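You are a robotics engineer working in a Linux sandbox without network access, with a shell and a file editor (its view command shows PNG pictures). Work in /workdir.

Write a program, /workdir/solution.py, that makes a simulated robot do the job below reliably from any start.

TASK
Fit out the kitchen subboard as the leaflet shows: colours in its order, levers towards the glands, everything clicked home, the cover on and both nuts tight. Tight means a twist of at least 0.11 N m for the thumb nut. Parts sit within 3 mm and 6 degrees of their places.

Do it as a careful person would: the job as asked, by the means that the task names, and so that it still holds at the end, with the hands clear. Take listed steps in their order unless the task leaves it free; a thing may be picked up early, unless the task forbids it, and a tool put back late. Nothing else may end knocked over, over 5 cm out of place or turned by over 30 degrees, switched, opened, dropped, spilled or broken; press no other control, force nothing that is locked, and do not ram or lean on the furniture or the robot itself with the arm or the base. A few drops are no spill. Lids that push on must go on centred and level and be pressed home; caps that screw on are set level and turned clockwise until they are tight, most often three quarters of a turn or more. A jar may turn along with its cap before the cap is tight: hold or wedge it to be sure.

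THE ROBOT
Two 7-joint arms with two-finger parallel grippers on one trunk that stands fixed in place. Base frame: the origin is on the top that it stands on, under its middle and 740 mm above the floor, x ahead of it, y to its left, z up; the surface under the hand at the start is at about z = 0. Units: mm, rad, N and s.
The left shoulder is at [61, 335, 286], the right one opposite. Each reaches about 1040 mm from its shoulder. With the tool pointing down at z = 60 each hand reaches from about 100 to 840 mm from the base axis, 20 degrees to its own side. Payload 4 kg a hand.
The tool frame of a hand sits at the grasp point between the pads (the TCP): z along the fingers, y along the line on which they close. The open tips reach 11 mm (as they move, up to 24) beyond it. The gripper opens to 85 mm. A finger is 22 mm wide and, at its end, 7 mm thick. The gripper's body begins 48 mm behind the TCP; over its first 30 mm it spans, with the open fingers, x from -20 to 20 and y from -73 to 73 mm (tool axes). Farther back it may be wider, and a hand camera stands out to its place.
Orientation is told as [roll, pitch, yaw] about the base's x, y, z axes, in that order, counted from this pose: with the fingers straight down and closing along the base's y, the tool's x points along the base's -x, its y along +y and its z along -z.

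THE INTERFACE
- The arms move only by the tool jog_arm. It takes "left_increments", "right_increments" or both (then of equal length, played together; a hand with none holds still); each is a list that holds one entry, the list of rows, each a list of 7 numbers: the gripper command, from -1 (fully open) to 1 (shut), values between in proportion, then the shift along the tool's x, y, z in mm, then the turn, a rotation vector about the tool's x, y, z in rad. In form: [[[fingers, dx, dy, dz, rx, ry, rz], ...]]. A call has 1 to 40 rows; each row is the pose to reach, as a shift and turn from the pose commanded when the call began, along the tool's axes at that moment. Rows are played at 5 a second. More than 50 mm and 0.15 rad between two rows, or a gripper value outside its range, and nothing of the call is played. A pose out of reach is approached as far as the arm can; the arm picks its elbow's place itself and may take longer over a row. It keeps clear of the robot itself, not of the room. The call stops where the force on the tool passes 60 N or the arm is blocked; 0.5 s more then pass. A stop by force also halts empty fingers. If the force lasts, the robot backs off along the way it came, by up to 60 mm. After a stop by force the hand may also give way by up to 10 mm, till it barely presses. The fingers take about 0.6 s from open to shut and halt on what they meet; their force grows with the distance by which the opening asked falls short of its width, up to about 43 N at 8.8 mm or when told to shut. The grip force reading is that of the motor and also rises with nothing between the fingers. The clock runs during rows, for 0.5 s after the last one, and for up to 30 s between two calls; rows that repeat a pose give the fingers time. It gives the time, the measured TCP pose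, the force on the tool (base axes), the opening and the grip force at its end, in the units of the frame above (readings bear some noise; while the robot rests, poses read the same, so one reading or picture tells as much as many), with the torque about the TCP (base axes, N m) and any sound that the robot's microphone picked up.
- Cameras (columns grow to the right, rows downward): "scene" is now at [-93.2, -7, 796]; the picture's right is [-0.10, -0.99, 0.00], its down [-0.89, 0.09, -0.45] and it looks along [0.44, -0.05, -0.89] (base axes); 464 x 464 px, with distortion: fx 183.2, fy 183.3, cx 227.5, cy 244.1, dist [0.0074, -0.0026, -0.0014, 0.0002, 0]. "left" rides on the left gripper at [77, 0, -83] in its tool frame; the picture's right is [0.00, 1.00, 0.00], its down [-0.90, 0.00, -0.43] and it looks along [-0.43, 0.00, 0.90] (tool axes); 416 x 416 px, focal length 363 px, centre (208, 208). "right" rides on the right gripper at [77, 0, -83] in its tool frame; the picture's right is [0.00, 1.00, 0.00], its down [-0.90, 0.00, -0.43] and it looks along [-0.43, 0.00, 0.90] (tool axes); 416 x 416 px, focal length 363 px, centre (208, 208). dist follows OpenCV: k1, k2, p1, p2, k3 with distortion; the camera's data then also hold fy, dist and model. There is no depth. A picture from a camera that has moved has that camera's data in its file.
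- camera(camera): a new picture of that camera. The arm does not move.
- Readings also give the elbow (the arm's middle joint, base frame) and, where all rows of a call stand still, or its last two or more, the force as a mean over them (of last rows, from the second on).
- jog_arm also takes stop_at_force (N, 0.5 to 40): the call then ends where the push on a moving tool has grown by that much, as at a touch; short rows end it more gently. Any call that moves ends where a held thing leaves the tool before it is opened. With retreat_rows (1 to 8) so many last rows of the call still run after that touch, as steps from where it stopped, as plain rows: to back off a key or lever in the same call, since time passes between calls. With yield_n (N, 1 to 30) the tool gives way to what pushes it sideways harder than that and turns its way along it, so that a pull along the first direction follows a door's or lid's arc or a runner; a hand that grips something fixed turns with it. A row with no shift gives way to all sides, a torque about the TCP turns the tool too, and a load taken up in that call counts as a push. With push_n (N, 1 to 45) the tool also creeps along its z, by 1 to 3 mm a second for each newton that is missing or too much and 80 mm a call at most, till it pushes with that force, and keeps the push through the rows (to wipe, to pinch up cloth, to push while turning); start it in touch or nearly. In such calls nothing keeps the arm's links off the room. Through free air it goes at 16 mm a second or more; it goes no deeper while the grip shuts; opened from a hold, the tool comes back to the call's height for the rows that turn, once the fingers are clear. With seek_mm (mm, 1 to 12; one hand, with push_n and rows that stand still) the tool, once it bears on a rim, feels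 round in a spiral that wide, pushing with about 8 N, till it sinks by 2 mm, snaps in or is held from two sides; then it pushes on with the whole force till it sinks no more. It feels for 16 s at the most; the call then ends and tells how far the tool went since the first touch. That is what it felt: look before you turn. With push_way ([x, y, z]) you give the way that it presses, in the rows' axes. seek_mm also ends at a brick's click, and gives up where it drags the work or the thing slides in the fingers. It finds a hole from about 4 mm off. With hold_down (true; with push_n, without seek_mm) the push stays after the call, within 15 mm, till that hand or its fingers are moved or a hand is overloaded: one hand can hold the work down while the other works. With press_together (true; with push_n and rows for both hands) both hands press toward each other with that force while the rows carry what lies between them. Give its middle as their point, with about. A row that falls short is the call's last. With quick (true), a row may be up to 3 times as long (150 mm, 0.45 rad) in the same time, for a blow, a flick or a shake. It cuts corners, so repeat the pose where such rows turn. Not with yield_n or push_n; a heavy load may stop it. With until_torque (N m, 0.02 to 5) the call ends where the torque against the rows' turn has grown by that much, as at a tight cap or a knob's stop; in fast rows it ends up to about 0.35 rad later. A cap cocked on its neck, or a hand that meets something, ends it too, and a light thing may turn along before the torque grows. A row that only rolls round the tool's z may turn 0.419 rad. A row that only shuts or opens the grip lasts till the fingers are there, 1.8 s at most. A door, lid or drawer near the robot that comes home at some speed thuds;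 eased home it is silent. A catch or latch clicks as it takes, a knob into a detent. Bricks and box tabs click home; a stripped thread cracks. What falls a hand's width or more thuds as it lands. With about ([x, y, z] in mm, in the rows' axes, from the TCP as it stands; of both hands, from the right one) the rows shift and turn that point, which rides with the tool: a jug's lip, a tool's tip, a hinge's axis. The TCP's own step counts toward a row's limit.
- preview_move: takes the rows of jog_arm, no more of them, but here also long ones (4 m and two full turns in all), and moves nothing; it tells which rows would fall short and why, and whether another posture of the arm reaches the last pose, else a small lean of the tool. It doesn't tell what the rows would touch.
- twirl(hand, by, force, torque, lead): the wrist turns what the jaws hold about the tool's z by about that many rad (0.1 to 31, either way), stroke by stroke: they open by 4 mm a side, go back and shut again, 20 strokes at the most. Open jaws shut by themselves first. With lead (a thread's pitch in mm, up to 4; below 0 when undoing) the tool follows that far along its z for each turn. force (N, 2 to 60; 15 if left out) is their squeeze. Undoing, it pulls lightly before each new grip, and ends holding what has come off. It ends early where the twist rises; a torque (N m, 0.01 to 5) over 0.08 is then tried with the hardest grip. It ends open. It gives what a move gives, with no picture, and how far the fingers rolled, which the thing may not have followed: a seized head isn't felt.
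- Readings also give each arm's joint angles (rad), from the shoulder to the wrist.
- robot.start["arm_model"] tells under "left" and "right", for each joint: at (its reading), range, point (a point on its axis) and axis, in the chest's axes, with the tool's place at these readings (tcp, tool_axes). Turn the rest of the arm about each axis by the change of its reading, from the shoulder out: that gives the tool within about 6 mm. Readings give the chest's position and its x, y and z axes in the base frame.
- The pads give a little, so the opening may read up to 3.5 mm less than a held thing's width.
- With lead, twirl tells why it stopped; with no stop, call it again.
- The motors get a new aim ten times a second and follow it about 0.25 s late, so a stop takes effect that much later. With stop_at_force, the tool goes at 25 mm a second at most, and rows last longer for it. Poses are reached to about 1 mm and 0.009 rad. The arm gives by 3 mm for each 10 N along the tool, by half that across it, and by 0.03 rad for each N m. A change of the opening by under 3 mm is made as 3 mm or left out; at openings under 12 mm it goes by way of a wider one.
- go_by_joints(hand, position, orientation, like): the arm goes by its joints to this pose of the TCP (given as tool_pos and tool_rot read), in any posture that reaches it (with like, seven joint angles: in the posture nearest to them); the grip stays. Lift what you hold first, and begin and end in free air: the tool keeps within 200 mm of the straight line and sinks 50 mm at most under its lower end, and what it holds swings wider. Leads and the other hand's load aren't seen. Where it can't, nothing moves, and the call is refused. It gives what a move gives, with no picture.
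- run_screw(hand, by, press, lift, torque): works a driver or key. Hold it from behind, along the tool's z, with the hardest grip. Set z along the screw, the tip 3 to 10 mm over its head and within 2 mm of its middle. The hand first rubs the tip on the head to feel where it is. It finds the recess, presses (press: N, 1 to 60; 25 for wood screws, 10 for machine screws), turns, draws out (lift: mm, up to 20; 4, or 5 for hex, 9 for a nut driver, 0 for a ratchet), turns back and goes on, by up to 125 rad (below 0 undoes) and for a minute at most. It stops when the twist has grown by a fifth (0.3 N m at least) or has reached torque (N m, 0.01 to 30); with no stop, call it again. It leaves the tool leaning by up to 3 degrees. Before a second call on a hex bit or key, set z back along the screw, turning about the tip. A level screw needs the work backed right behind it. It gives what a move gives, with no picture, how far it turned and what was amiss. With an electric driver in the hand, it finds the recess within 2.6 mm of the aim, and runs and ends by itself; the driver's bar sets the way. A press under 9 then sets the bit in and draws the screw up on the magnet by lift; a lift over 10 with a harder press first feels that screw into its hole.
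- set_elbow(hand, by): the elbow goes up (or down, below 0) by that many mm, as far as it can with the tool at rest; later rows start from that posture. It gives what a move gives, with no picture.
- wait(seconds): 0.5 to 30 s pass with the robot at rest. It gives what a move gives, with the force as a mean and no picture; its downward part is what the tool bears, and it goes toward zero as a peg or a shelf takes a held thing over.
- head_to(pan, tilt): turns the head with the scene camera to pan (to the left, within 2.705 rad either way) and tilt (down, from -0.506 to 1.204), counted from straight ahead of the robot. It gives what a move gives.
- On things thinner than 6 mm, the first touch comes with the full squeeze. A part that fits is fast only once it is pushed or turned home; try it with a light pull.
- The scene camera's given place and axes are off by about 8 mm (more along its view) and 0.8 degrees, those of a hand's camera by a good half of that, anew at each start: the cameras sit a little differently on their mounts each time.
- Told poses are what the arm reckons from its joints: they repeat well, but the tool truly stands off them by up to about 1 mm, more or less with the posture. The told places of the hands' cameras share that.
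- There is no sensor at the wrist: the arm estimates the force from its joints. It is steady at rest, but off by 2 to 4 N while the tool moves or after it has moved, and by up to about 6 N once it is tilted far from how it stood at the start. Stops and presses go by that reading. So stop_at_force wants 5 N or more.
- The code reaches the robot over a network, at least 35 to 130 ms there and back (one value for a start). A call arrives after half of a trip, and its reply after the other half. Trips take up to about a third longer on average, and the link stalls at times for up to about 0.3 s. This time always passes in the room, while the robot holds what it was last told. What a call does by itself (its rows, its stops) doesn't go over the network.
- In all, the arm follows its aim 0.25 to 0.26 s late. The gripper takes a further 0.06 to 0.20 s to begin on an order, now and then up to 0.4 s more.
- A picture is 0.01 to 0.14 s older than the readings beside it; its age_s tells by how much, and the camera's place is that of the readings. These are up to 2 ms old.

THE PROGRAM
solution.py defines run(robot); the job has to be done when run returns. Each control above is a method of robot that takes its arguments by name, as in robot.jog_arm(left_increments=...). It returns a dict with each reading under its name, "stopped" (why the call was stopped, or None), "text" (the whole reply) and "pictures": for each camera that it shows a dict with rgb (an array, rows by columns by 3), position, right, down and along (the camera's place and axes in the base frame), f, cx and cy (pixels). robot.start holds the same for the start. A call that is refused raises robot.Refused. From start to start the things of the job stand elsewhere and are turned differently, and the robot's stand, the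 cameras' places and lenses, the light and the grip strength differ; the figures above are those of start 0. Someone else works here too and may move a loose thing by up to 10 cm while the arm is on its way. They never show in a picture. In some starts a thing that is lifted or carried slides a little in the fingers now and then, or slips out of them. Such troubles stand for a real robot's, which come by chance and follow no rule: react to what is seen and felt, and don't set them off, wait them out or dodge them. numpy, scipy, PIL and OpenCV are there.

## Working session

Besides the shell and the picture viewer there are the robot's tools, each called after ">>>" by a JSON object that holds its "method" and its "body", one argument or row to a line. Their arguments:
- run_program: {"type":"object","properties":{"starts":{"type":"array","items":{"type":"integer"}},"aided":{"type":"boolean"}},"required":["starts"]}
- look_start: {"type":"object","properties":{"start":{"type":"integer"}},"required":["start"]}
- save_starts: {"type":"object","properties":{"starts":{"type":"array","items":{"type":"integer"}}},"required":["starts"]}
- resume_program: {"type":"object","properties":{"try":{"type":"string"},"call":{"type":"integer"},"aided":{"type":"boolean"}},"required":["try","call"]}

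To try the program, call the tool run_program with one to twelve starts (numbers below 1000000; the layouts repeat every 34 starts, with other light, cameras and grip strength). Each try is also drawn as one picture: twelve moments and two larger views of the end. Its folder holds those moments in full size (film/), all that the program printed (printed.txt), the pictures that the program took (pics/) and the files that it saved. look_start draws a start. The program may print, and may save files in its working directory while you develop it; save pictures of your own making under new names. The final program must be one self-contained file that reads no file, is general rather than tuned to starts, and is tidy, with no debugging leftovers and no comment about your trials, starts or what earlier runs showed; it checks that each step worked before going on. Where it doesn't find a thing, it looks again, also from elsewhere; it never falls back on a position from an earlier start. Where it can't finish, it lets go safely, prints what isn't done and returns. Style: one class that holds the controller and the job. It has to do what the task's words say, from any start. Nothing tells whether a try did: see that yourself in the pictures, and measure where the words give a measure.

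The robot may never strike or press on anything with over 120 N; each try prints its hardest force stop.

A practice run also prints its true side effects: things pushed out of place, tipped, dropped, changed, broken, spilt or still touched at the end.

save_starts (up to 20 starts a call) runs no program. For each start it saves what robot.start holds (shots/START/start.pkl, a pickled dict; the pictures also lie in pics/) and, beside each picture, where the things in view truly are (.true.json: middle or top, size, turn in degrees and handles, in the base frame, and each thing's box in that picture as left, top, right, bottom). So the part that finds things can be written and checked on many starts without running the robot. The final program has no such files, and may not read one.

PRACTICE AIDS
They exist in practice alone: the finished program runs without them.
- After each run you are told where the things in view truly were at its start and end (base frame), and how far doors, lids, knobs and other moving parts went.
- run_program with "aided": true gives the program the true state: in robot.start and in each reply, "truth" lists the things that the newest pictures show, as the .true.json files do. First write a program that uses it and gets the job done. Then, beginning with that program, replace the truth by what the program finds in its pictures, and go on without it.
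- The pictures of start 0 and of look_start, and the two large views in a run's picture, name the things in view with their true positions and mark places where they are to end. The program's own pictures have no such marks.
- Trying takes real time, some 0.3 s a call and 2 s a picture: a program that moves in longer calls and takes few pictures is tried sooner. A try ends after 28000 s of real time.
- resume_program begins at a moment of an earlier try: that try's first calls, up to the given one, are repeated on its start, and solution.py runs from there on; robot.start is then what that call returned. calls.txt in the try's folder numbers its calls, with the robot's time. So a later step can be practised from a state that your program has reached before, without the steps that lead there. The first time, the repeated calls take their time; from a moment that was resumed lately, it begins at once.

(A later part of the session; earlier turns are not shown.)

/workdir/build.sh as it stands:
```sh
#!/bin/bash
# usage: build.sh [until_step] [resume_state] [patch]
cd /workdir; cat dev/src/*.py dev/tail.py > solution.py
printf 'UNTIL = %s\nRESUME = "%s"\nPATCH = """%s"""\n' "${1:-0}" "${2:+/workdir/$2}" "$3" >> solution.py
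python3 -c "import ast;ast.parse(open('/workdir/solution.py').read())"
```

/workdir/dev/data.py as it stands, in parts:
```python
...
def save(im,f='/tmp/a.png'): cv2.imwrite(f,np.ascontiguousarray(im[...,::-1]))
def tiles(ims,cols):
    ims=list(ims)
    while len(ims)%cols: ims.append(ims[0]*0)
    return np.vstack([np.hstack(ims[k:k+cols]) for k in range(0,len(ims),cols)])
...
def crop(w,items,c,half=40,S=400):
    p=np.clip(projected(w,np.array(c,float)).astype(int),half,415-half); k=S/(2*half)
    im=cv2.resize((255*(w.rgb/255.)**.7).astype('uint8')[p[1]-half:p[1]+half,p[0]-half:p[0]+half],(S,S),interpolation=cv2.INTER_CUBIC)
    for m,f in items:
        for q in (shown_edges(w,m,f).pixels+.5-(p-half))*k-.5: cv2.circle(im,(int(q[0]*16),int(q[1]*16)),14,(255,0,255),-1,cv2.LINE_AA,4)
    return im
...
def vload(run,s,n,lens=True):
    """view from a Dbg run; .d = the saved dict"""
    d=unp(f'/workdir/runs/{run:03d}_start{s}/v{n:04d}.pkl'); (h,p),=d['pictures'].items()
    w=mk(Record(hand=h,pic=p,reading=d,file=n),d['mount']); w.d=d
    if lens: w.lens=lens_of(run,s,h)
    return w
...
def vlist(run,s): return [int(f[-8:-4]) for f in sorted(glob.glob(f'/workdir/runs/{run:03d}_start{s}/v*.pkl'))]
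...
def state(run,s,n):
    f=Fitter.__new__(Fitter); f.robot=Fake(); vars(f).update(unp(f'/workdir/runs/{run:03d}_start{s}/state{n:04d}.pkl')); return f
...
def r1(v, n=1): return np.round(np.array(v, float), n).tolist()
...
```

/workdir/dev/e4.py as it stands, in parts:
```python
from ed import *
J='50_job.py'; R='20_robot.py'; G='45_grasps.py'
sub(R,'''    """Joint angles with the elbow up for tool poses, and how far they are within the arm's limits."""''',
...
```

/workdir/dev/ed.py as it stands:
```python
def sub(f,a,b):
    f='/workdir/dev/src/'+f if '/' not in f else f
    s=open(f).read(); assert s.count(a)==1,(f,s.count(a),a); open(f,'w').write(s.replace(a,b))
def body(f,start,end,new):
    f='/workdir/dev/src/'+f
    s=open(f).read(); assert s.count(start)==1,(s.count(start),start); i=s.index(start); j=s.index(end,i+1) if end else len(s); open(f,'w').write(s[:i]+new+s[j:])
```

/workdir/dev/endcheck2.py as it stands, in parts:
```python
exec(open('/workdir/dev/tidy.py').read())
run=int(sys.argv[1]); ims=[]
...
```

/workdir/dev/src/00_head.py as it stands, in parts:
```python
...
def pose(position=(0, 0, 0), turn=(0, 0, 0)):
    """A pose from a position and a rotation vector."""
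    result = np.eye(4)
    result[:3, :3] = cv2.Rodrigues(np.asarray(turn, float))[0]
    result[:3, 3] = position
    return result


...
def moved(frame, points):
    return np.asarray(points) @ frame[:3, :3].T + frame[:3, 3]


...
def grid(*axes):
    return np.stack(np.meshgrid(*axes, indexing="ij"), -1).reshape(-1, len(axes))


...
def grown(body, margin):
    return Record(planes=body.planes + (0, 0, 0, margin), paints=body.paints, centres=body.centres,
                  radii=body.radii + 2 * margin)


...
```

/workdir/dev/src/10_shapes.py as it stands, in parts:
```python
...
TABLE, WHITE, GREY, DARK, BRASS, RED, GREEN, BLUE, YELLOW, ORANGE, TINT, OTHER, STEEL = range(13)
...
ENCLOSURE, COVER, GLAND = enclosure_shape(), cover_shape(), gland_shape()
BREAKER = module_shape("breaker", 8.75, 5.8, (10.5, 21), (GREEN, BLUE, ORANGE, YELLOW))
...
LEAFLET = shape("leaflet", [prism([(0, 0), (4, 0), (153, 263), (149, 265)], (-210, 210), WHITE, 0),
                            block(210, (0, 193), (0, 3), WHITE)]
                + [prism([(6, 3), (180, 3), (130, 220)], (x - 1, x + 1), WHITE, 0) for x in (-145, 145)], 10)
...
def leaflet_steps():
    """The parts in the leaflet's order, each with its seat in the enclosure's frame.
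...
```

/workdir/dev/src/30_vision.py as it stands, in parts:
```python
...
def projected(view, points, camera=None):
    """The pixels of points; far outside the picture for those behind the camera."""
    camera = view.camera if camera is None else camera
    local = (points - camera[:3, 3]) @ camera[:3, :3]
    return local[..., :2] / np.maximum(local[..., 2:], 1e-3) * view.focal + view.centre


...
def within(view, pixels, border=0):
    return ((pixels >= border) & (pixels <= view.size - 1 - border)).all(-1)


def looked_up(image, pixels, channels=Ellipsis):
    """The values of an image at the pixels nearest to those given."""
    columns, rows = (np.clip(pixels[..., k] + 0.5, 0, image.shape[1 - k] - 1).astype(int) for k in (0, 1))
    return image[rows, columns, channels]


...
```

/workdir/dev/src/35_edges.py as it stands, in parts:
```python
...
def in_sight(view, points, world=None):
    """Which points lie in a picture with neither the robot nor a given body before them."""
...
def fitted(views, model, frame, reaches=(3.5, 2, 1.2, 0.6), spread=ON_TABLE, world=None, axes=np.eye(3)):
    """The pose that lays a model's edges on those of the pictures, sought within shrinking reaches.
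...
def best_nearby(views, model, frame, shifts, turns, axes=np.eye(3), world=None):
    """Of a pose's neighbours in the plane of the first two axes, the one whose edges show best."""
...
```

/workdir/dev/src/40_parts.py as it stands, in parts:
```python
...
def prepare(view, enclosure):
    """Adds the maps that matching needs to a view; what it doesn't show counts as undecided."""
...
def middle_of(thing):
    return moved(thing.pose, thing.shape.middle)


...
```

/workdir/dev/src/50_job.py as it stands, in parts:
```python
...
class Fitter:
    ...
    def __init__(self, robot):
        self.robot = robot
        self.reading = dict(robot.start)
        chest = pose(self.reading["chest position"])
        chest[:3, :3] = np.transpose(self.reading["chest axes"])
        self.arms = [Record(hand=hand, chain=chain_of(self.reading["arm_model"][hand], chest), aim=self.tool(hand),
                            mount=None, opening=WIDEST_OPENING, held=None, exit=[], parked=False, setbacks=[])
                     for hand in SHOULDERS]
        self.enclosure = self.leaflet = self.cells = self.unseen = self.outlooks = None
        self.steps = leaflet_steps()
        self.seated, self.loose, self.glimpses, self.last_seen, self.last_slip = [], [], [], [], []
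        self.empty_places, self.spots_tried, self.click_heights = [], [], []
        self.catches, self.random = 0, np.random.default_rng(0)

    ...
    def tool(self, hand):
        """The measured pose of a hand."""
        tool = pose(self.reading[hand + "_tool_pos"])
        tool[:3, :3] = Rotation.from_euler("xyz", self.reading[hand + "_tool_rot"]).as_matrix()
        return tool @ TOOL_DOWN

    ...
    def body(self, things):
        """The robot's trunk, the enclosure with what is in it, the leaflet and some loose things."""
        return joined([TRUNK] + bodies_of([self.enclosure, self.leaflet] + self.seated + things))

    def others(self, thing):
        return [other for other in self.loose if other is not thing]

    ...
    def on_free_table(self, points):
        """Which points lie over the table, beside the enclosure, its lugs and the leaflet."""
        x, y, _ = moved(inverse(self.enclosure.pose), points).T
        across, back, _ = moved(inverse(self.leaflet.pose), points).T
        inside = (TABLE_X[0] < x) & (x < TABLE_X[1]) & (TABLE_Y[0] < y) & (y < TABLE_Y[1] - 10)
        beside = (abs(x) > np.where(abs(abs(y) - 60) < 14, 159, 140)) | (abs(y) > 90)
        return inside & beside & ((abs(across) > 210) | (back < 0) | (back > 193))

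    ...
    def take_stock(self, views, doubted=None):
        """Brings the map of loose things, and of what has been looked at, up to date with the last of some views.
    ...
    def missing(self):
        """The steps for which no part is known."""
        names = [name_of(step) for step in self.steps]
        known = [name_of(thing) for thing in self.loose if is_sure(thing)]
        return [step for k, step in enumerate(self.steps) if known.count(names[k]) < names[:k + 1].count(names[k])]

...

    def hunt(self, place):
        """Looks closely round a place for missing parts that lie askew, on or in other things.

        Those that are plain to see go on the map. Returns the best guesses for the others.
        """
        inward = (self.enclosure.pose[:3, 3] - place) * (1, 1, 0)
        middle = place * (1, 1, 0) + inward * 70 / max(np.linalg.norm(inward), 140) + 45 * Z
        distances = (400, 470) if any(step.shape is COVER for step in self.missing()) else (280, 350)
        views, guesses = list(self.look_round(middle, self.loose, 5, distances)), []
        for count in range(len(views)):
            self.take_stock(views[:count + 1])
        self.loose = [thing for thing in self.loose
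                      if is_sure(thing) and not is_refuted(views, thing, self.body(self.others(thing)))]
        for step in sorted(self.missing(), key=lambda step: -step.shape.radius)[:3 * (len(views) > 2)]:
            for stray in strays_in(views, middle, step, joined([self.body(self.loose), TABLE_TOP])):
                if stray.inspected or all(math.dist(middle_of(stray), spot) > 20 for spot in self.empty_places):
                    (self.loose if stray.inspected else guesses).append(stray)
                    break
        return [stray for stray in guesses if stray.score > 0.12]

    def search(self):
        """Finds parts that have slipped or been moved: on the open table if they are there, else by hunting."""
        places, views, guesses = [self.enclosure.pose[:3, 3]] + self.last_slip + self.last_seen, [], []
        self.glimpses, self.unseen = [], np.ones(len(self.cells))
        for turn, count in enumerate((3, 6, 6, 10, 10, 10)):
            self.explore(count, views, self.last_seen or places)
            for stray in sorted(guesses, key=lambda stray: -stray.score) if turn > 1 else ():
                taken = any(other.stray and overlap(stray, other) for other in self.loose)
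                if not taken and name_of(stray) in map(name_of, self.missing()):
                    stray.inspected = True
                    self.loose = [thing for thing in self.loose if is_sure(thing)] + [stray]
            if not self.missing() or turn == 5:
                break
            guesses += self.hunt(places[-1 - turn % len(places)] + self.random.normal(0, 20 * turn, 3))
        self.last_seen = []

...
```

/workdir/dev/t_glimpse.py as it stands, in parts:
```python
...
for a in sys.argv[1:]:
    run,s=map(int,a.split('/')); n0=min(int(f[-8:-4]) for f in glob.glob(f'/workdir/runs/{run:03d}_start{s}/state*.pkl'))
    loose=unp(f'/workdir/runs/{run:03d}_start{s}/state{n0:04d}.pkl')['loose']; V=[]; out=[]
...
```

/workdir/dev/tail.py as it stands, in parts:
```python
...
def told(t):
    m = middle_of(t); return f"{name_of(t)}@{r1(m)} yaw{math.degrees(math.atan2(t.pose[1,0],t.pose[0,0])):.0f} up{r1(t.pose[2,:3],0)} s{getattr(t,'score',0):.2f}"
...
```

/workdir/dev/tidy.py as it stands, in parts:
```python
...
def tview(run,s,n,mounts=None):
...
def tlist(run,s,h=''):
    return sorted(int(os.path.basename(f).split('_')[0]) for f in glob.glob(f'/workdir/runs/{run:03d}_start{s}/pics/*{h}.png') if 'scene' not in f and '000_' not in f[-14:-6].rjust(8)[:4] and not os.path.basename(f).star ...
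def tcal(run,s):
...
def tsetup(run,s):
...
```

>>> {"method": "run_program", "body": {
  "starts": [408,411,415,417,419,422,424,427]
}}

```text
start 408: the program ran to its end; ended at 2168 s after 792 calls; force stops 0; side effects: none; picture: runs/034_start408/film.png
truly, at the start (base frame, mm): cable gland middle [116.0, -105.0, 10.0], turned -25.0 degrees; cable gland middle [201.0, -216.0, 10.0], turned 137.0 degrees; cable gland middle [320.0, -297.0, 10.0], turned 125.0 degrees; cable gland middle [147.0, -184.0, 10.0], turned -92.0 degrees; board cover middle [398.0, -449.0, 23.0], turned 4.0 degrees; red main switch middle [375.0, 322.0, 38.0], turned -90.0 degrees; black safety module middle [243.0, 367.0, 18.0], turned 101.0 degrees; green breaker middle [347.0, 216.0, 38.0], turned -102.0 degrees; green breaker middle [163.0, 143.0, 38.0], turned -78.0 degrees; blue breaker middle [396.0, 87.0, 38.0], turned -99.0 degrees; blue breaker middle [178.0, 263.0, 38.0], turned -108.0 degrees; blue breaker middle [406.0, 136.0, 38.0], turned -80.0 degrees; orange breaker middle [139.0, -32.0, 38.0], turned -89.0 degrees; yellow breaker middle [275.0, 164.0, 38.0], turned -93.0 degrees; yellow breaker middle [156.0, 84.0, 38.0], turned -102.0 degrees; end bracket middle [629.0, 242.0, 5.0], turned 102.0 degrees
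truly, at the end (base frame, mm): cable gland middle [239.0, -163.0, 20.0], turned 90.0 degrees; cable gland middle [239.0, -121.0, 20.0], turned -90.0 degrees; board cover middle [327.0, -99.0, 53.0], turned 90.0 degrees; red main switch middle [327.0, -10.0, 45.0], turned -90.0 degrees; black safety module middle [327.0, -46.0, 45.0], turned -90.0 degrees; green breaker middle [327.0, -73.0, 45.0], turned -90.0 degrees; green breaker middle [327.0, -91.0, 45.0], turned -90.0 degrees; blue breaker middle [327.0, -127.0, 45.0], turned -90.0 degrees; blue breaker middle [327.0, -145.0, 45.0], turned -90.0 degrees; blue breaker middle [327.0, -109.0, 45.0], turned -90.0 degrees; orange breaker middle [327.0, -163.0, 45.0], turned -90.0 degrees; yellow breaker middle [327.0, -181.0, 45.0], turned -90.0 degrees; yellow breaker middle [327.0, -199.0, 45.0], turned -90.0 degrees; thumb nut middle [263.0, 16.0, 70.0], turned 56.0 degrees; thumb nut middle [391.0, -216.0, 70.0], turned -139.0 degrees
Trying again: the gland slipped out.
Trying again: the green breaker slipped out.
Trying again: the blue breaker slipped out.

start 411: the program ran to its end; ended at 1845 s after 661 calls; force stops 0; side effects: none; picture: runs/034_start411/film.png
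truly, at the start (base frame, mm): cable gland middle [193.0, -70.0, 10.0], turned 58.0 degrees; cable gland middle [377.0, -218.0, 10.0], turned 64.0 degrees; cable gland middle [428.0, 108.0, 10.0], turned -69.0 degrees; cable gland middle [229.0, -244.0, 10.0], turned -7.0 degrees; board cover middle [386.0, -438.0, 23.0], turned 169.0 degrees; red main switch middle [420.0, 493.0, 18.0], turned -126.0 degrees; green breaker middle [344.0, 310.0, 38.0], turned -91.0 degrees; green breaker middle [120.0, 188.0, 38.0], turned -55.0 degrees; blue breaker middle [347.0, 202.0, 38.0], turned -84.0 degrees; blue breaker middle [198.0, 382.0, 38.0], turned -106.0 degrees; blue breaker middle [335.0, 248.0, 38.0], turned -98.0 degrees; orange breaker middle [146.0, 93.0, 38.0], turned -99.0 degrees; yellow breaker middle [370.0, 361.0, 38.0], turned -115.0 degrees; yellow breaker middle [167.0, 284.0, 38.0], turned -77.0 degrees; end bracket middle [559.0, 294.0, 5.0], turned 78.0 degrees; blue neutral bar middle [572.0, 397.0, 7.0], turned -163.0 degrees
truly, at the end (base frame, mm): cable gland middle [238.0, -21.0, 20.0], turned 90.0 degrees; cable gland middle [238.0, -63.0, 20.0], turned 90.0 degrees; board cover middle [327.0, 0.0, 53.0], turned -90.0 degrees; red main switch middle [327.0, 90.0, 45.0], turned -90.0 degrees; black safety module middle [327.0, 54.0, 45.0], turned -90.0 degrees; green breaker middle [327.0, 27.0, 45.0], turned -90.0 degrees; green breaker middle [327.0, 9.0, 45.0], turned -90.0 degrees; blue breaker middle [327.0, -9.0, 45.0], turned -90.0 degrees; blue breaker middle [327.0, -45.0, 45.0], turned -90.0 degrees; blue breaker middle [327.0, -27.0, 45.0], turned -90.0 degrees; orange breaker middle [327.0, -63.0, 45.0], turned -90.0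 degrees; yellow breaker middle [327.0, -81.0, 45.0], turned -89.0 degrees; yellow breaker middle [327.0, -99.0, 45.0], turned -89.0 degrees; thumb nut middle [263.0, 116.0, 70.0], turned 74.0 degrees; thumb nut middle [391.0, -116.0, 70.0], turned 66.0 degrees
Trying again: the gland slipped out.
Trying again: the black module slipped out.

start 415: the program ran to its end; ended at 1883 s after 676 calls; force stops 0; side effects: none; picture: runs/034_start415/film.png
truly, at the start (base frame, mm): cable gland middle [123.0, 135.0, 10.0], turned 45.0 degrees; cable gland middle [455.0, 136.0, 10.0], turned -113.0 degrees; cable gland middle [178.0, 184.0, 10.0], turned -153.0 degrees; cable gland middle [448.0, -28.0, 10.0], turned -119.0 degrees; board cover middle [306.0, -355.0, 23.0], turned 81.0 degrees; red main switch middle [607.0, 331.0, 18.0], turned -59.0 degrees; black safety module middle [469.0, 619.0, 18.0], turned 42.0 degrees; green breaker middle [367.0, 414.0, 38.0], turned -99.0 degrees; green breaker middle [169.0, 353.0, 38.0], turned -100.0 degrees; blue breaker middle [407.0, 315.0, 38.0], turned -83.0 degrees; blue breaker middle [197.0, 451.0, 38.0], turned -87.0 degrees; blue breaker middle [296.0, 349.0, 38.0], turned -69.0 degrees; orange breaker middle [226.0, 279.0, 38.0], turned -85.0 degrees; yellow breaker middle [341.0, 479.0, 38.0], turned -72.0 degrees; yellow breaker middle [254.0, 403.0, 38.0], turned -100.0 degrees; end bracket middle [646.0, 489.0, 5.0], turned 127.0 degrees
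truly, at the end (base frame, mm): board cover middle [327.0, 99.0, 53.0], turned -90.0 degrees; red main switch middle [327.0, 190.0, 45.0], turned -90.0 degrees; black safety module middle [327.0, 154.0, 45.0], turned -90.0 degrees; green breaker middle [327.0, 127.0, 45.0], turned -90.0 degrees; green breaker middle [327.0, 109.0, 45.0], turned -90.0 degrees; blue breaker middle [327.0, 73.0, 45.0], turned -90.0 degrees; blue breaker middle [327.0, 55.0, 45.0], turned -89.0 degrees; blue breaker middle [327.0, 91.0, 45.0], turned -90.0 degrees; orange breaker middle [327.0, 37.0, 45.0], turned -90.0 degrees; yellow breaker middle [327.0, 19.0, 45.0], turned -90.0 degrees; yellow breaker middle [327.0, 1.0, 45.0], turned -90.0 degrees; thumb nut middle [391.0, -16.0, 70.0], turned -12.0 degrees; thumb nut middle [263.0, 216.0, 70.0], turned 158.0 degrees
Trying again: the blue breaker slipped out.
Trying again: the hand was held up on its way.
Trying again: the cover slipped out.

start 417: the program ran to its end; ended at 2432 s after 894 calls; force stops 0; side effects: none; picture: runs/034_start417/film.png
truly, at the start (base frame, mm): cable gland middle [435.0, -472.0, 10.0], turned -74.0 degrees; board cover middle [259.0, -718.0, 23.0], turned -140.0 degrees; red main switch middle [391.0, 160.0, 18.0], turned 53.0 degrees; black safety module middle [678.0, -11.0, 18.0], turned 87.0 degrees; green breaker middle [391.0, 14.0, 38.0], turned -78.0 degrees; green breaker middle [212.0, -46.0, 38.0], turned -97.0 degrees; blue breaker middle [345.0, -102.0, 38.0], turned -78.0 degrees; blue breaker middle [194.0, 52.0, 38.0], turned -96.0 degrees; blue breaker middle [368.0, -57.0, 38.0], turned -86.0 degrees; orange breaker middle [142.0, -150.0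, 38.0], turned -88.0 degrees; yellow breaker middle [432.0, 65.0, 38.0], turned -97.0 degrees; yellow breaker middle [202.0, -3.0, 38.0], turned -92.0 degrees; end bracket middle [447.0, -197.0, 5.0], turned -18.0 degrees; blue neutral bar middle [533.0, -58.0, 7.0], turned -162.0 degrees; green earth bar middle [99.0, 78.0, 7.0], turned 149.0 degrees; thumb nut middle [147.0, -352.0, 8.0], turned -34.0 degrees
truly, at the end (base frame, mm): cable gland middle [239.0, -279.0, 20.0], turned 90.0 degrees; cable gland middle [239.0, -237.0, 20.0], turned -90.0 degrees; cable gland middle [238.0, -321.0, 20.0], turned 90.0 degrees; cable gland middle [238.0, -363.0, 20.0], turned 90.0 degrees; board cover middle [259.0, -718.0, 23.0], turned -140.0 degrees; red main switch middle [327.0, -210.0, 45.0], turned -90.0 degrees; black safety module middle [327.0, -246.0, 45.0], turned -90.0 degrees; green breaker middle [327.0, -273.0, 45.0], turned -90.0 degrees; green breaker middle [327.0, -291.0, 45.0], turned -90.0 degrees; blue breaker middle [327.0, -309.0, 45.0], turned -90.0 degrees; blue breaker middle [327.0, -345.0, 45.0], turned -90.0 degrees; blue breaker middle [327.0, -327.0, 45.0], turned -90.0 degrees; orange breaker middle [327.0, -363.0, 45.0], turned -90.0 degrees; yellow breaker middle [327.0, -381.0, 45.0], turned -90.0 degrees; yellow breaker middle [482.0, -170.0, 15.0], turned 179.0 degrees; end bracket middle [440.0, -205.0, 5.0], turned 20.0 degrees
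Trying again: the blue bar slipped out.
Trying again: the green breaker slipped out.
Trying again: the blue breaker slipped out.
Trying again: the yellow breaker slipped out.
Trying again: no yellow breaker was found.
Trying again: no yellow breaker was found.
Stopped: no yellow breaker was found. Not done: yellow breaker, end bracket, cover, thumb nut, thumb nut.

start 419: the program ran to its end; ended at 1887 s after 673 calls; force stops 0; side effects: none; picture: runs/034_start419/film.png
truly, at the start (base frame, mm): cable gland middle [46.0, 185.0, 10.0], turned -157.0 degrees; cable gland middle [148.0, 206.0, 10.0], turned -95.0 degrees; cable gland middle [207.0, -116.0, 10.0], turned -121.0 degrees; cable gland middle [109.0, 223.0, 10.0], turned -80.0 degrees; board cover middle [389.0, -382.0, 23.0], turned 77.0 degrees; red main switch middle [475.0, 514.0, 18.0], turned -93.0 degrees; black safety module middle [214.0, 470.0, 18.0], turned -94.0 degrees; green breaker middle [355.0, 365.0, 38.0], turned -102.0 degrees; green breaker middle [249.0, 306.0, 38.0], turned -100.0 degrees; blue breaker middle [338.0, 229.0, 38.0], turned -80.0 degrees; blue breaker middle [336.0, 452.0, 38.0], turned -92.0 degrees; blue breaker middle [390.0, 279.0, 38.0], turned -88.0 degrees; orange breaker middle [216.0, 249.0, 38.0], turned -82.0 degrees; yellow breaker middle [385.0, 408.0, 38.0], turned -92.0 degrees; yellow breaker middle [198.0, 383.0, 38.0], turned -81.0 degrees; end bracket middle [453.0, 335.0, 5.0], turned 19.0 degrees
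truly, at the end (base frame, mm): cable gland middle [239.0, 29.0, 20.0], turned 90.0 degrees; cable gland middle [239.0, -13.0, 20.0], turned -90.0 degrees; cable gland middle [239.0, 113.0, 20.0], turned -90.0 degrees; cable gland middle [239.0, 71.0, 20.0], turned 90.0 degrees; board cover middle [328.0, 50.0, 53.0], turned 90.0 degrees; red main switch middle [327.0, 140.0, 45.0], turned -90.0 degrees; black safety module middle [327.0, 104.0, 45.0], turned -90.0 degrees; green breaker middle [327.0, 77.0, 45.0], turned -90.0 degrees; green breaker middle [327.0, 59.0, 45.0], turned -90.0 degrees; blue breaker middle [327.0, 41.0, 45.0], turned -90.0 degrees; blue breaker middle [327.0, 5.0, 45.0], turned -90.0 degrees; blue breaker middle [327.0, 23.0, 45.0], turned -90.0 degrees; orange breaker middle [327.0, -13.0, 45.0], turned -90.0 degrees; yellow breaker middle [327.0, -31.0, 45.0], turned -90.0 degrees; yellow breaker middle [327.0, -49.0, 45.0], turned -90.0 degrees; end bracket middle [327.0, -63.0, 24.0], turned -90.0 degrees

start 422: the program ran to its end; ended at 1987 s after 732 calls; force stops 0; side effects: none; picture: runs/034_start422/film.png
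truly, at the start (base frame, mm): cable gland middle [44.0, 466.0, 10.0], turned -58.0 degrees; cable gland middle [467.0, 308.0, 10.0], turned 101.0 degrees; cable gland middle [223.0, 73.0, 10.0], turned -123.0 degrees; cable gland middle [221.0, 190.0, 10.0], turned 37.0 degrees; board cover middle [367.0, -239.0, 23.0], turned 175.0 degrees; red main switch middle [671.0, 425.0, 18.0], turned 24.0 degrees; black safety module middle [32.0, 628.0, 18.0], turned 80.0 degrees; green breaker middle [450.0, 510.0, 38.0], turned -96.0 degrees; green breaker middle [214.0, 457.0, 38.0], turned -97.0 degrees; blue breaker middle [344.0, 412.0, 38.0], turned -94.0 degrees; blue breaker middle [226.0, 571.0, 38.0], turned -93.0 degrees; blue breaker middle [468.0, 412.0, 38.0], turned -69.0 degrees; orange breaker middle [165.0, 391.0, 38.0], turned -117.0 degrees; yellow breaker middle [330.0, 578.0, 38.0], turned -55.0 degrees; yellow breaker middle [248.0, 518.0, 38.0], turned -92.0 degrees; end bracket middle [179.0, 316.0, 5.0], turned -117.0 degrees
truly, at the end (base frame, mm): cable gland middle [239.0, 137.0, 20.0], turned 90.0 degrees; cable gland middle [239.0, 179.0, 20.0], turned -90.0 degrees; board cover middle [328.0, 200.0, 53.0], turned -90.0 degrees; red main switch middle [327.0, 290.0, 45.0], turned -90.0 degrees; black safety module middle [327.0, 254.0, 45.0], turned -90.0 degrees; green breaker middle [327.0, 227.0, 45.0], turned -90.0 degrees; green breaker middle [327.0, 209.0, 45.0], turned -91.0 degrees; blue breaker middle [327.0, 191.0, 45.0], turned -90.0 degrees; blue breaker middle [327.0, 173.0, 45.0], turned -90.0 degrees; blue breaker middle [327.0, 155.0, 45.0], turned -90.0 degrees; orange breaker middle [327.0, 137.0, 45.0], turned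 -90.0 degrees; yellow breaker middle [327.0, 119.0, 45.0], turned -90.0 degrees; yellow breaker middle [327.0, 101.0, 45.0], turned -89.0 degrees; green earth bar middle [389.0, 158.0, 29.0], turned -90.0 degrees; thumb nut middle [391.0, 84.0, 70.0], turned -99.0 degrees; thumb nut middle [263.0, 316.0, 70.0], turned -127.0 degrees
Trying again: the blue breaker slipped out.
Trying again: the end bracket couldn't be taken as planned.

start 424: the program ran to its end; ended at 1941 s after 700 calls; force stops 0; side effects: none; picture: runs/034_start424/film.png
truly, at the start (base frame, mm): cable gland middle [437.0, 159.0, 10.0], turned -129.0 degrees; cable gland middle [44.0, -155.0, 10.0], turned -144.0 degrees; cable gland middle [221.0, -318.0, 10.0], turned -48.0 degrees; cable gland middle [153.0, 17.0, 10.0], turned 11.0 degrees; board cover middle [413.0, -551.0, 23.0], turned 52.0 degrees; red main switch middle [329.0, 373.0, 18.0], turned -63.0 degrees; black safety module middle [470.0, 234.0, 18.0], turned 90.0 degrees; green breaker middle [366.0, 204.0, 38.0], turned -87.0 degrees; green breaker middle [188.0, 155.0, 38.0], turned -80.0 degrees; blue breaker middle [334.0, 93.0, 38.0], turned -64.0 degrees; blue breaker middle [343.0, 295.0, 38.0], turned -92.0 degrees; blue breaker middle [355.0, 145.0, 38.0], turned -90.0 degrees; orange breaker middle [207.0, 96.0, 38.0], turned -105.0 degrees; yellow breaker middle [359.0, 243.0, 38.0], turned -89.0 degrees; yellow breaker middle [254.0, 257.0, 38.0], turned -91.0 degrees; end bracket middle [427.0, 85.0, 5.0], turned -170.0 degrees
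truly, at the end (base frame, mm): cable gland middle [239.0, -163.0, 20.0], turned 90.0 degrees; cable gland middle [239.0, -79.0, 20.0], turned -90.0 degrees; cable gland middle [239.0, -121.0, 20.0], turned -90.0 degrees; cable gland middle [239.0, -36.0, 20.0], turned 90.0 degrees; board cover middle [327.0, -100.0, 53.0], turned 90.0 degrees; red main switch middle [327.0, -10.0, 45.0], turned -90.0 degrees; black safety module middle [327.0, -46.0, 45.0], turned -90.0 degrees; green breaker middle [327.0, -73.0, 45.0], turned -90.0 degrees; green breaker middle [327.0, -91.0, 45.0], turned -90.0 degrees; blue breaker middle [327.0, -127.0, 45.0], turned -90.0 degrees; blue breaker middle [327.0, -145.0, 45.0], turned -90.0 degrees; blue breaker middle [327.0, -109.0, 45.0], turned -90.0 degrees; orange breaker middle [327.0, -163.0, 45.0], turned -90.0 degrees; yellow breaker middle [327.0, -199.0, 45.0], turned -90.0 degrees; yellow breaker middle [327.0, -181.0, 45.0], turned -90.0 degrees; end bracket middle [327.0, -213.0, 24.0], turned 90.0 degrees
Trying again: the blue bar wasn't where it had been.
Trying again: the green breaker slipped out.
Trying again: the end bracket slipped out.
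Trying again: the cover slipped out.
Trying again: the cover slipped out.
Trying again: the thumb nut couldn't be taken as planned.
Trying again: the thumb nut couldn't be taken as planned.

start 427: the program ran to its end; ended at 2183 s after 804 calls; force stops 0; side effects: none; picture: runs/034_start427/film.png
truly, at the start (base frame, mm): cable gland middle [296.0, -89.0, 10.0], turned -30.0 degrees; cable gland middle [224.0, -183.0, 10.0], turned -60.0 degrees; cable gland middle [199.0, 41.0, 10.0], turned -94.0 degrees; cable gland middle [184.0, 115.0, 10.0], turned 109.0 degrees; board cover middle [409.0, -305.0, 23.0], turned 52.0 degrees; red main switch middle [465.0, 624.0, 18.0], turned 23.0 degrees; black safety module middle [121.0, 602.0, 18.0], turned 112.0 degrees; green breaker middle [361.0, 412.0, 38.0], turned -86.0 degrees; green breaker middle [175.0, 354.0, 38.0], turned -96.0 degrees; blue breaker middle [373.0, 306.0, 38.0], turned -85.0 degrees; blue breaker middle [249.0, 492.0, 38.0], turned -94.0 degrees; blue breaker middle [391.0, 367.0, 38.0], turned -79.0 degrees; orange breaker middle [115.0, 187.0, 38.0], turned -54.0 degrees; yellow breaker middle [352.0, 459.0, 38.0], turned -83.0 degrees; yellow breaker middle [165.0, 402.0, 38.0], turned -107.0 degrees; end bracket middle [279.0, 303.0, 5.0], turned 64.0 degrees
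truly, at the end (base frame, mm): board cover middle [327.0, 100.0, 53.0], turned -90.0 degrees; red main switch middle [327.0, 190.0, 45.0], turned -90.0 degrees; black safety module middle [327.0, 154.0, 45.0], turned -90.0 degrees; green breaker middle [327.0, 127.0, 45.0], turned -90.0 degrees; green breaker middle [327.0, 109.0, 45.0], turned -90.0 degrees; blue breaker middle [327.0, 73.0, 45.0], turned -90.0 degrees; blue breaker middle [327.0, 55.0, 45.0], turned -91.0 degrees; blue breaker middle [327.0, 91.0, 45.0], turned -90.0 degrees; orange breaker middle [327.0, 37.0, 45.0], turned -90.0 degrees; yellow breaker middle [327.0, 19.0, 45.0], turned -90.0 degrees; yellow breaker middle [327.0, 1.0, 45.0], turned -90.0 degrees; thumb nut middle [263.0, 216.0, 70.0], turned -17.0 degrees; thumb nut middle [391.0, -16.0, 70.0], turned 174.0 degrees
Trying again: the fingers missed the gland.
Trying again: the gland slipped out.
Trying again: the yellow breaker slipped out.
Trying again: the thumb nut slipped out.
```

```bash
cd /workdir/dev; export OMP_NUM_THREADS=1; python3 - <<'E'
exec(open('/workdir/dev/tidy.py').read())
m,e,l=tcal(34,417); L=tlist(34,417); c=np.array([482,-170,15.]); ims=[]; ns=[]
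for n in L[::-1][:110]:
    w=tview(34,417,n,m)
    if in_sight(w,c[None])[0] and within(w,projected(w,c),30): ns.append((n,w))
print([(n,w.hand[0],int(math.dist(w.camera[:3,3],c))) for n,w in ns[::-1]]); print(r1(e['left'][:3,3]),r1(l[:3,3]))
for n,w in ns[::-1][-30:][::2][:15]:
    im=crop(w,[],c,int(min(200,90*363/math.dist(w.camera[:3,3],c))),320); cv2.putText(im,f'{n}{w.hand[0]}',(2,16),0,.6,(255,255,0),2); ims.append(im)
save(tiles(ims,5))
E
```

```text
[(712, 'r', 496), (726, 'r', 484), (767, 'r', 596), (801, 'l', 459), (818, 'l', 423), (861, 'r', 478), (883, 'r', 496), (893, 'r', 542), (906, 'r', 444), (933, 'r', 433), (943, 'r', 428)]
[327.4, -298.7, -0.1] [505.0, -368.0, 0.0]
```

View /tmp/a.png

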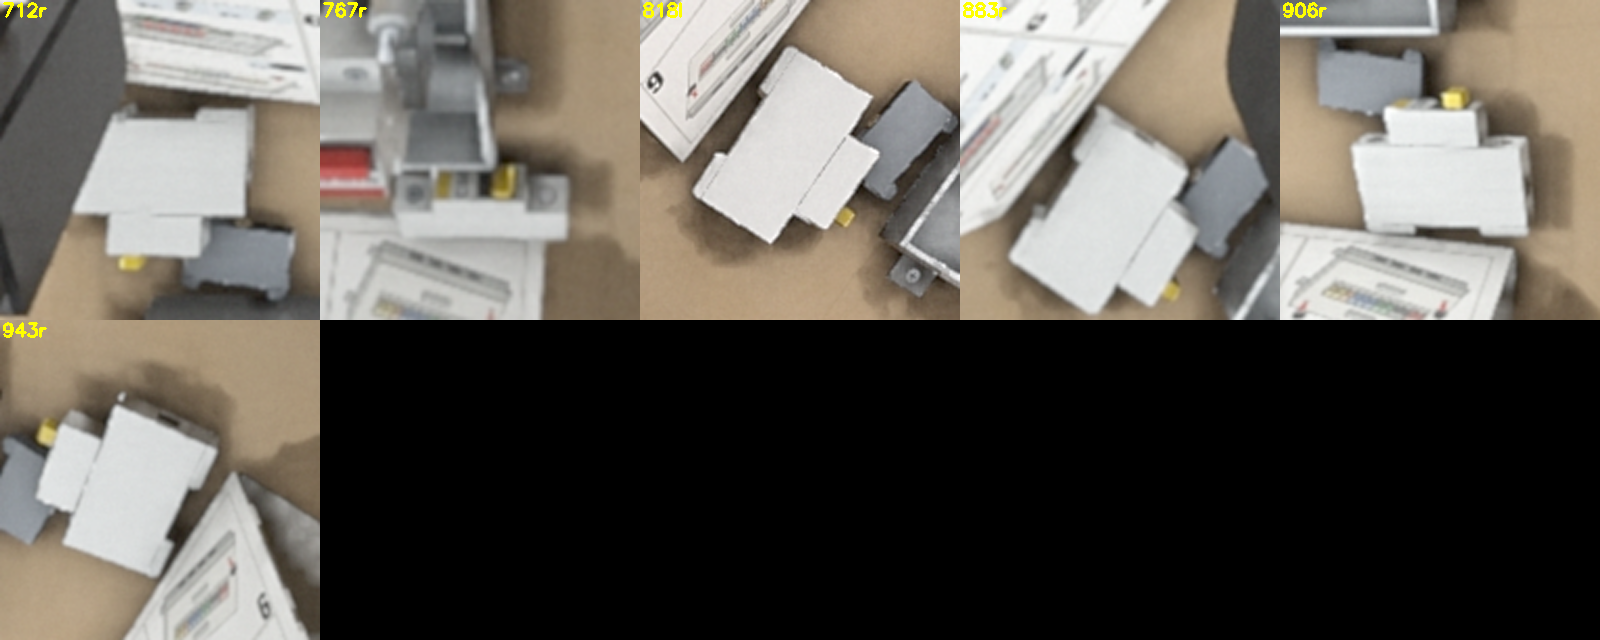

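```bash
cd /workdir/dev; export OMP_NUM_THREADS=1; python3 - <<'E'
from ed import *
sub('50_job.py','''    def hunt(self, place):
        """Looks closely round a place for missing parts that lie askew, on or in other things.

        Those that are plain to see go on the map. Returns the best guesses for the others.
        """
        inward = (self.enclosure.pose[:3, 3] - place) * (1, 1, 0)
        middle = place * (1, 1, 0) + inward * 70 / max(np.linalg.norm(inward), 140) + 45 * Z
''','''    def oddities(self, views):
        """Points of the table, and how plainly some views show something there that isn't on the map."""
        across, ahead = np.arange(-660, 661, 10), np.arange(-380, 441, 10)
        points = moved(self.enclosure.pose, grid(across, ahead, [0]))
        free, world = self.on_free_table(points), grown(self.body(self.loose), 4)
        seen = np.array([free & in_sight(view, points, world) for view in views]).reshape(-1, len(points))
        odd = sum((shown * (1 - looked_up(view.chances[TABLE], projected(view, points)))
                   for view, shown in zip(views, seen)), 0) / (seen.sum(0) + 1)
        return points, cv2.GaussianBlur(odd.reshape(len(across), -1), (0, 0), 1.0).ravel()

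    def hunt(self, place):
        """Looks closely round a place for missing parts that lie askew, on or in other things.

        Those that are plain to see go on the map. Returns the best guesses for the others.
        """
        inward = (self.enclosure.pose[:3, 3] - place) * (1, 1, 0)
        middle = place * (1, 1, 0) + inward * 70 / max(np.linalg.norm(inward), 140) + 45 * Z
''')
E
cat > t_odd.py <<'E'
exec(open('/workdir/dev/tidy.py').read())
def show(f,views,label):
    t=time.time(); p,o=f.oddities(views); im=cv2.resize(np.uint8(255*o.reshape(133,-1).T[::-1]),None,fx=3,fy=3,interpolation=0)[...,None].repeat(3,2)
    print(label,len(views),'max',round(o.max(),2),r1(p[o.argmax()][:2],0),f'{time.time()-t:.1f}s'); cv2.putText(im,label,(2,14),0,.5,(255,255,0),1); return im
ims=[]
f,get,lens=tsetup(34,417); steps=leaflet_steps(); f.seated=[Record(shape=s.shape,pose=f.enclosure.pose@s.seat) for s in steps[:15]]
L=[n for n in tlist(34,417) if n>=700]; f.cells=np.zeros((1,3)); f.unseen=np.ones(1); print(L[:40])
V=[get(n) for n in L[:34]]
near=[v for v in [get(n) for n in tlist(34,417)[:14]] if in_sight(v,moved(f.leaflet.pose,LEAFLET.outline)).mean()>.12]
f.leaflet.pose=fitted(near,LEAFLET,best_nearby(near,LEAFLET,f.leaflet.pose,np.arange(-24,25,2),np.radians(np.arange(-4,4.1,.5))),(6,4,2))
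for k in range(len(V)): f.take_stock(V[max(0,k-5):k+1])
print([told(t) for t in f.loose]); print('glimpses',[told(t) for t in f.glimpses if t.shape is BREAKER])
for k in (8,16,24,34): ims.append(show(f,V[:k],f'417 first {k}'))
for run,s in ((31,21),(31,26),(31,54),(31,56),(31,57),(31,58),(31,59),(31,61),(33,230),(33,30),(28,150),(28,174)):
    n0=min(int(x[-8:-4]) for x in glob.glob(f'/workdir/runs/{run:03d}_start{s}/state*.pkl')); g=state(run,s,n0)
    W=[vload(run,s,n) for n in vlist(run,s) if n<=n0][-20:]
    for w in W:
        if 'mount' in w.d: w.camera=w.tool@[a for a in g.arms if a.hand==w.hand][0].mount
        prepare(w,g.enclosure.pose)
    small=[t for t in g.loose if t.shape is GLAND][0]
    ims.append(show(g,W,f'{run}/{s} all known')); g.loose=g.others(small); p,o=g.oddities(W); print('     a gland left out:',round(o[np.linalg.norm((p-middle_of(small))[:,:2],axis=1)<25].max(),2))
save(tiles(ims,4))
E
python3 t_odd.py 2>&1 | cut -c1-700
```

```text
[701, 704, 706, 708, 710, 712, 714, 716, 719, 722, 724, 726, 728, 730, 733, 736, 738, 743, 746, 748, 751, 753, 755, 758, 760, 762, 764, 767, 771, 774, 776, 778, 782, 785, 790, 792, 795, 799, 801, 803]
['cover@[258.7, -719.4, 23.0] yaw40 up[-0.0, 0.0, 1.0] s0.47', 'end bracket@[590.8, -149.4, 17.0] yaw84 up[-0.0, -0.0, 1.0] s0.33', 'thumb nut@[145.3, -348.4, 7.9] yaw29 up[-0.0, -0.0, 1.0] s0.44', 'thumb nut@[303.8, -493.3, 8.1] yaw7 up[0.0, -0.0, 1.0] s0.49']
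glimpses ['yellow breaker@[477.7, -172.7, 8.7] yaw-39 up[-1.0, 0.0, -0.0] s0.22']
417 first 8 8 max 0.67 [487.0, -158.0] 0.0s
417 first 16 16 max 0.75 [487.0, -158.0] 0.1s
417 first 24 24 max 0.75 [487.0, -168.0] 0.1s
417 first 34 34 max 0.78 [497.0, -148.0] 0.2s
31/21 all known 20 max 0.2 [438.0, 400.0] 0.1s
     a gland left out: 0.38
31/26 all known 20 max 0.5 [37.0, -560.0] 0.1s
     a gland left out: 0.37
31/54 all known 20 max 0.17 [498.0, 430.0] 0.1s
     a gland left out: 0.47
31/56 all known 20 max 0.22 [606.0, 311.0] 0.1s
     a gland left out: 0.19
31/57 all known 20 max 0.13 [109.0, -209.0] 0.1s
     a gland left out: 0.21
31/58 all known 20 max 0.27 [297.0, -570.0] 0.1s
     a gland left out: 0.33
31/59 all known 19 max 0.24 [147.0, -770.0] 0.2s
     a gland left out: 0.49
31/61 all known 19 max 0.27 [188.0, -640.0] 0.2s
     a gland left out: 0.31
33/230 all known 20 max 0.19 [356.0, -570.0] 0.1s
     a gland left out: 0.38
33/30 all known 20 max 0.15 [318.0, 70.0] 0.2s
     a gland left out: 0.47
28/150 all known 20 max 0.15 [318.0, 470.0] 0.1s
     a gland left out: 0.45
28/174 all known 20 max 0.14 [-3.0, -50.0] 0.1s
     a gland left out: 0.28
```

View /tmp/a.png

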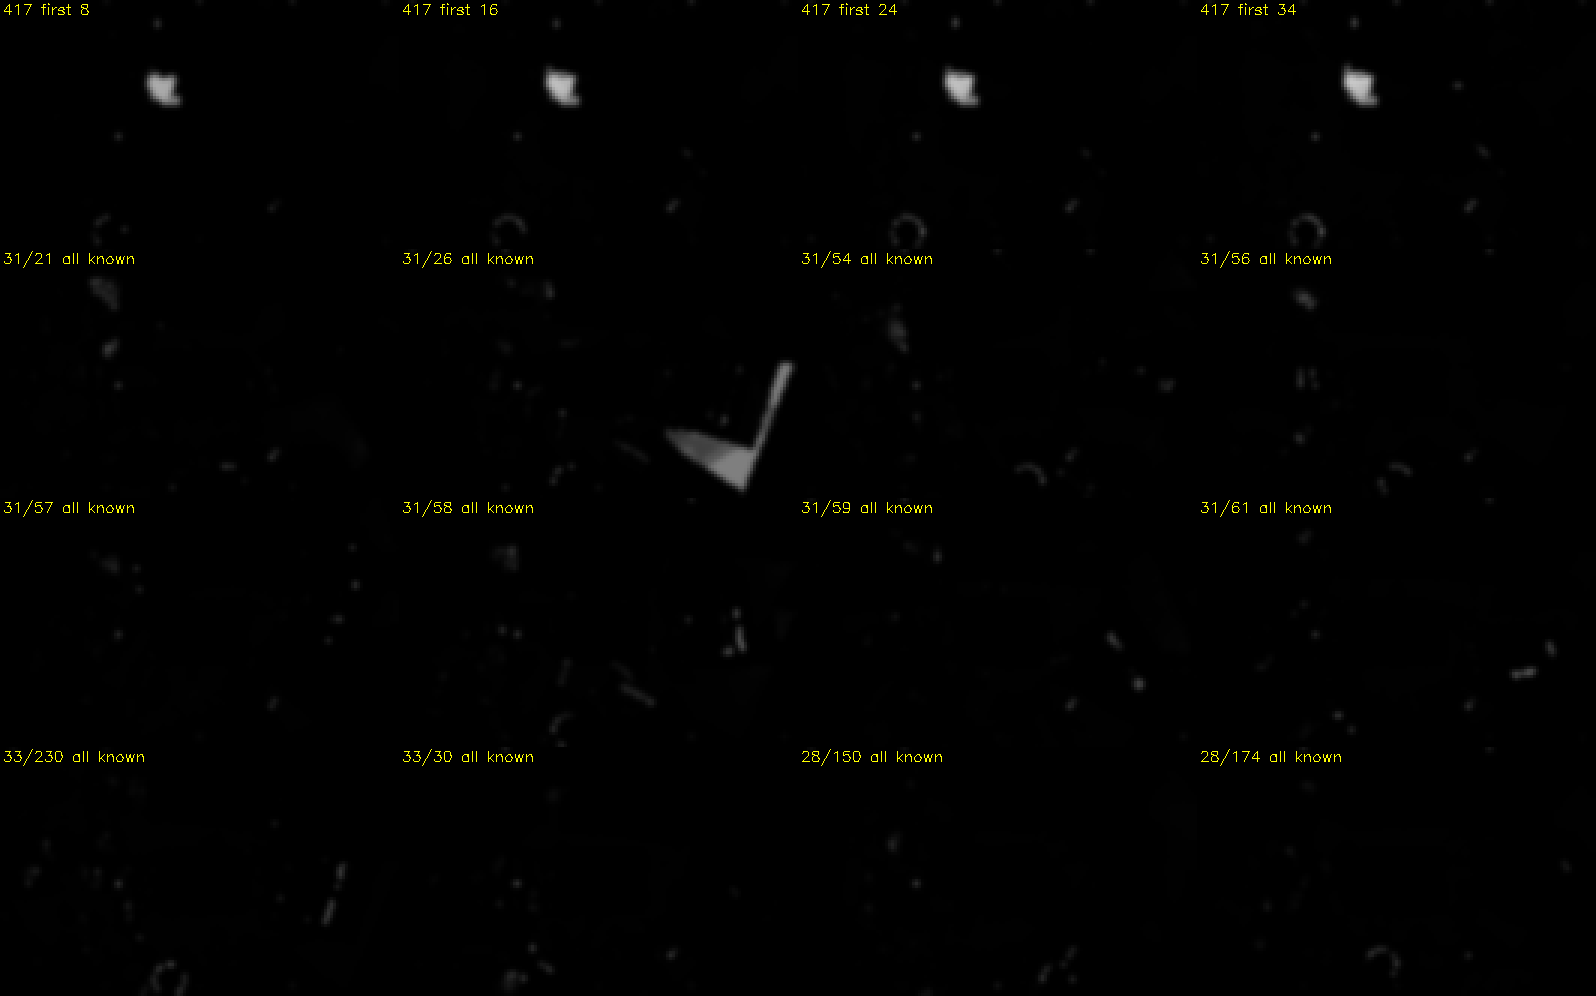

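```bash
cd /workdir/dev; export OMP_NUM_THREADS=1; python3 - <<'E'
from ed import *
body('50_job.py','    def oddities(self, views):','    def hunt(self, place):','''    def odd_place(self, views, hunted):
        """Where some views most plainly show something on the table that isn't on the map, if anywhere."""
        across, ahead = np.arange(-660, 661, 10), np.arange(-380, 441, 10)
        points, world = moved(self.enclosure.pose, grid(across, ahead, [0])), grown(self.body(self.loose), 4)
        free = self.on_free_table(points) & (cdist(points, np.reshape(hunted, (-1, 3))) > 110).all(1)
        odd, counts = np.zeros(len(points)), np.ones(len(points))
        for view in views:
            seen = free & in_sight(view, points, world)
            odd += seen * (1 - looked_up(view.chances[TABLE], projected(view, points)))
            counts += seen
        odd = cv2.GaussianBlur((odd / counts).reshape(len(across), -1), (0, 0), 1.0)
        return points[odd.argmax()] if odd.max() > 0.3 else None

    def slip_place(self, places, number):
        """Where to hunt in one of several tries: near each of some places in turn, a little towards the enclosure."""
        place = places[-1 - number % len(places)] + self.random.normal(0, 20 * number, 3)
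        inward = (self.enclosure.pose[:3, 3] - place) * (1, 1, 0)
        return place + inward * 70 / max(np.linalg.norm(inward), 140)

''')
sub('50_job.py','''        inward = (self.enclosure.pose[:3, 3] - place) * (1, 1, 0)
        middle = place * (1, 1, 0) + inward * 70 / max(np.linalg.norm(inward), 140) + 45 * Z
''','''        middle = place * (1, 1, 0) + 45 * Z
''')
sub('50_job.py','''        places, views, guesses = [self.enclosure.pose[:3, 3]] + self.last_slip + self.last_seen, [], []
        self.glimpses, self.unseen = [], np.ones(len(self.cells))
        for turn, count in enumerate((3, 6, 6, 10, 10, 10)):
''','''        places = [self.enclosure.pose[:3, 3]] + self.last_slip + self.last_seen
        views, guesses, odd_places = [], [], []
        self.glimpses, self.unseen = [], np.ones(len(self.cells))
        for turn, count in enumerate((3, 6, 6, 6, 10, 10, 10)):
''')
sub('50_job.py','''            if not self.missing() or turn == 5:
                break
            guesses += self.hunt(places[-1 - turn % len(places)] + self.random.normal(0, 20 * turn, 3))
''','''            if not self.missing() or turn == 6:
                break
            if len(odd_places) <= turn / 2 and (place := self.odd_place(views, odd_places)) is not None:
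                odd_places.append(place)
            else:
                place = self.slip_place(places, turn - len(odd_places))
            guesses += self.hunt(place)
''')
E
cat src/*.py | awk 'length>120'; python3 - <<'E'
exec(open('/workdir/dev/tidy.py').read())
L=tlist(34,417); C=[l.split() for l in open('/workdir/runs/034_start417/calls.txt')]; cam=[int(c[0]) for c in C if c[-1]=='camera'][1:]
print(len(L),len(cam))
for n,c in zip(L,cam):
    if 672<=n<=708: w=tview(34,417,n); print(n,c,w.hand,r1(w.tool[:3,3],0),[x[-1][:3] for x in C[c:c+5]])
E
cd ..; ./build.sh -1
```

```text
271 271
673 618 right [217.0, -440.0, 326.0] ['go_', 'cam', 'go_', 'cam', 'go_']
675 620 right [172.0, -721.0, 332.0] ['go_', 'cam', 'go_', 'cam', 'go_']
677 622 right [522.0, -720.0, 300.0] ['go_', 'cam', 'go_', 'cam', 'go_']
679 624 right [700.0, -357.0, 327.0] ['go_', 'cam', 'go_', 'cam', 'go_']
681 626 right [444.0, 63.0, 327.0] ['go_', 'cam', 'go_', 'go_', 'cam']
683 628 right [60.0, -77.0, 327.0] ['go_', 'go_', 'cam', 'go_', 'cam']
686 631 right [359.0, -299.0, 218.0] ['go_', 'cam', 'go_', 'cam', 'go_']
688 633 right [396.0, -250.0, 212.0] ['go_', 'cam', 'go_', 'cam', 'go_']
690 635 right [395.0, -312.0, 212.0] ['go_', 'cam', 'go_', 'cam', 'go_']
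692 637 right [369.0, -232.0, 212.0] ['go_', 'cam', 'go_', 'cam', 'go_']
694 639 right [369.0, -332.0, 212.0] ['go_', 'cam', 'go_', 'cam', 'go_']
697 641 right [291.0, -846.0, 332.0] ['go_', 'cam', 'go_', 'cam', 'go_']
699 643 right [-6.0, -496.0, 326.0] ['go_', 'cam', 'go_', 'go_', 'cam']
701 645 right [522.0, -720.0, 332.0] ['go_', 'go_', 'cam', 'go_', 'cam']
704 648 right [659.0, -36.0, 334.0] ['go_', 'cam', 'go_', 'cam', 'go_']
706 650 right [531.0, 104.0, 333.0] ['go_', 'cam', 'go_', 'cam', 'go_']
708 652 right [164.0, 105.0, 333.0] ['go_', 'cam', 'go_', 'cam', 'go_']
```

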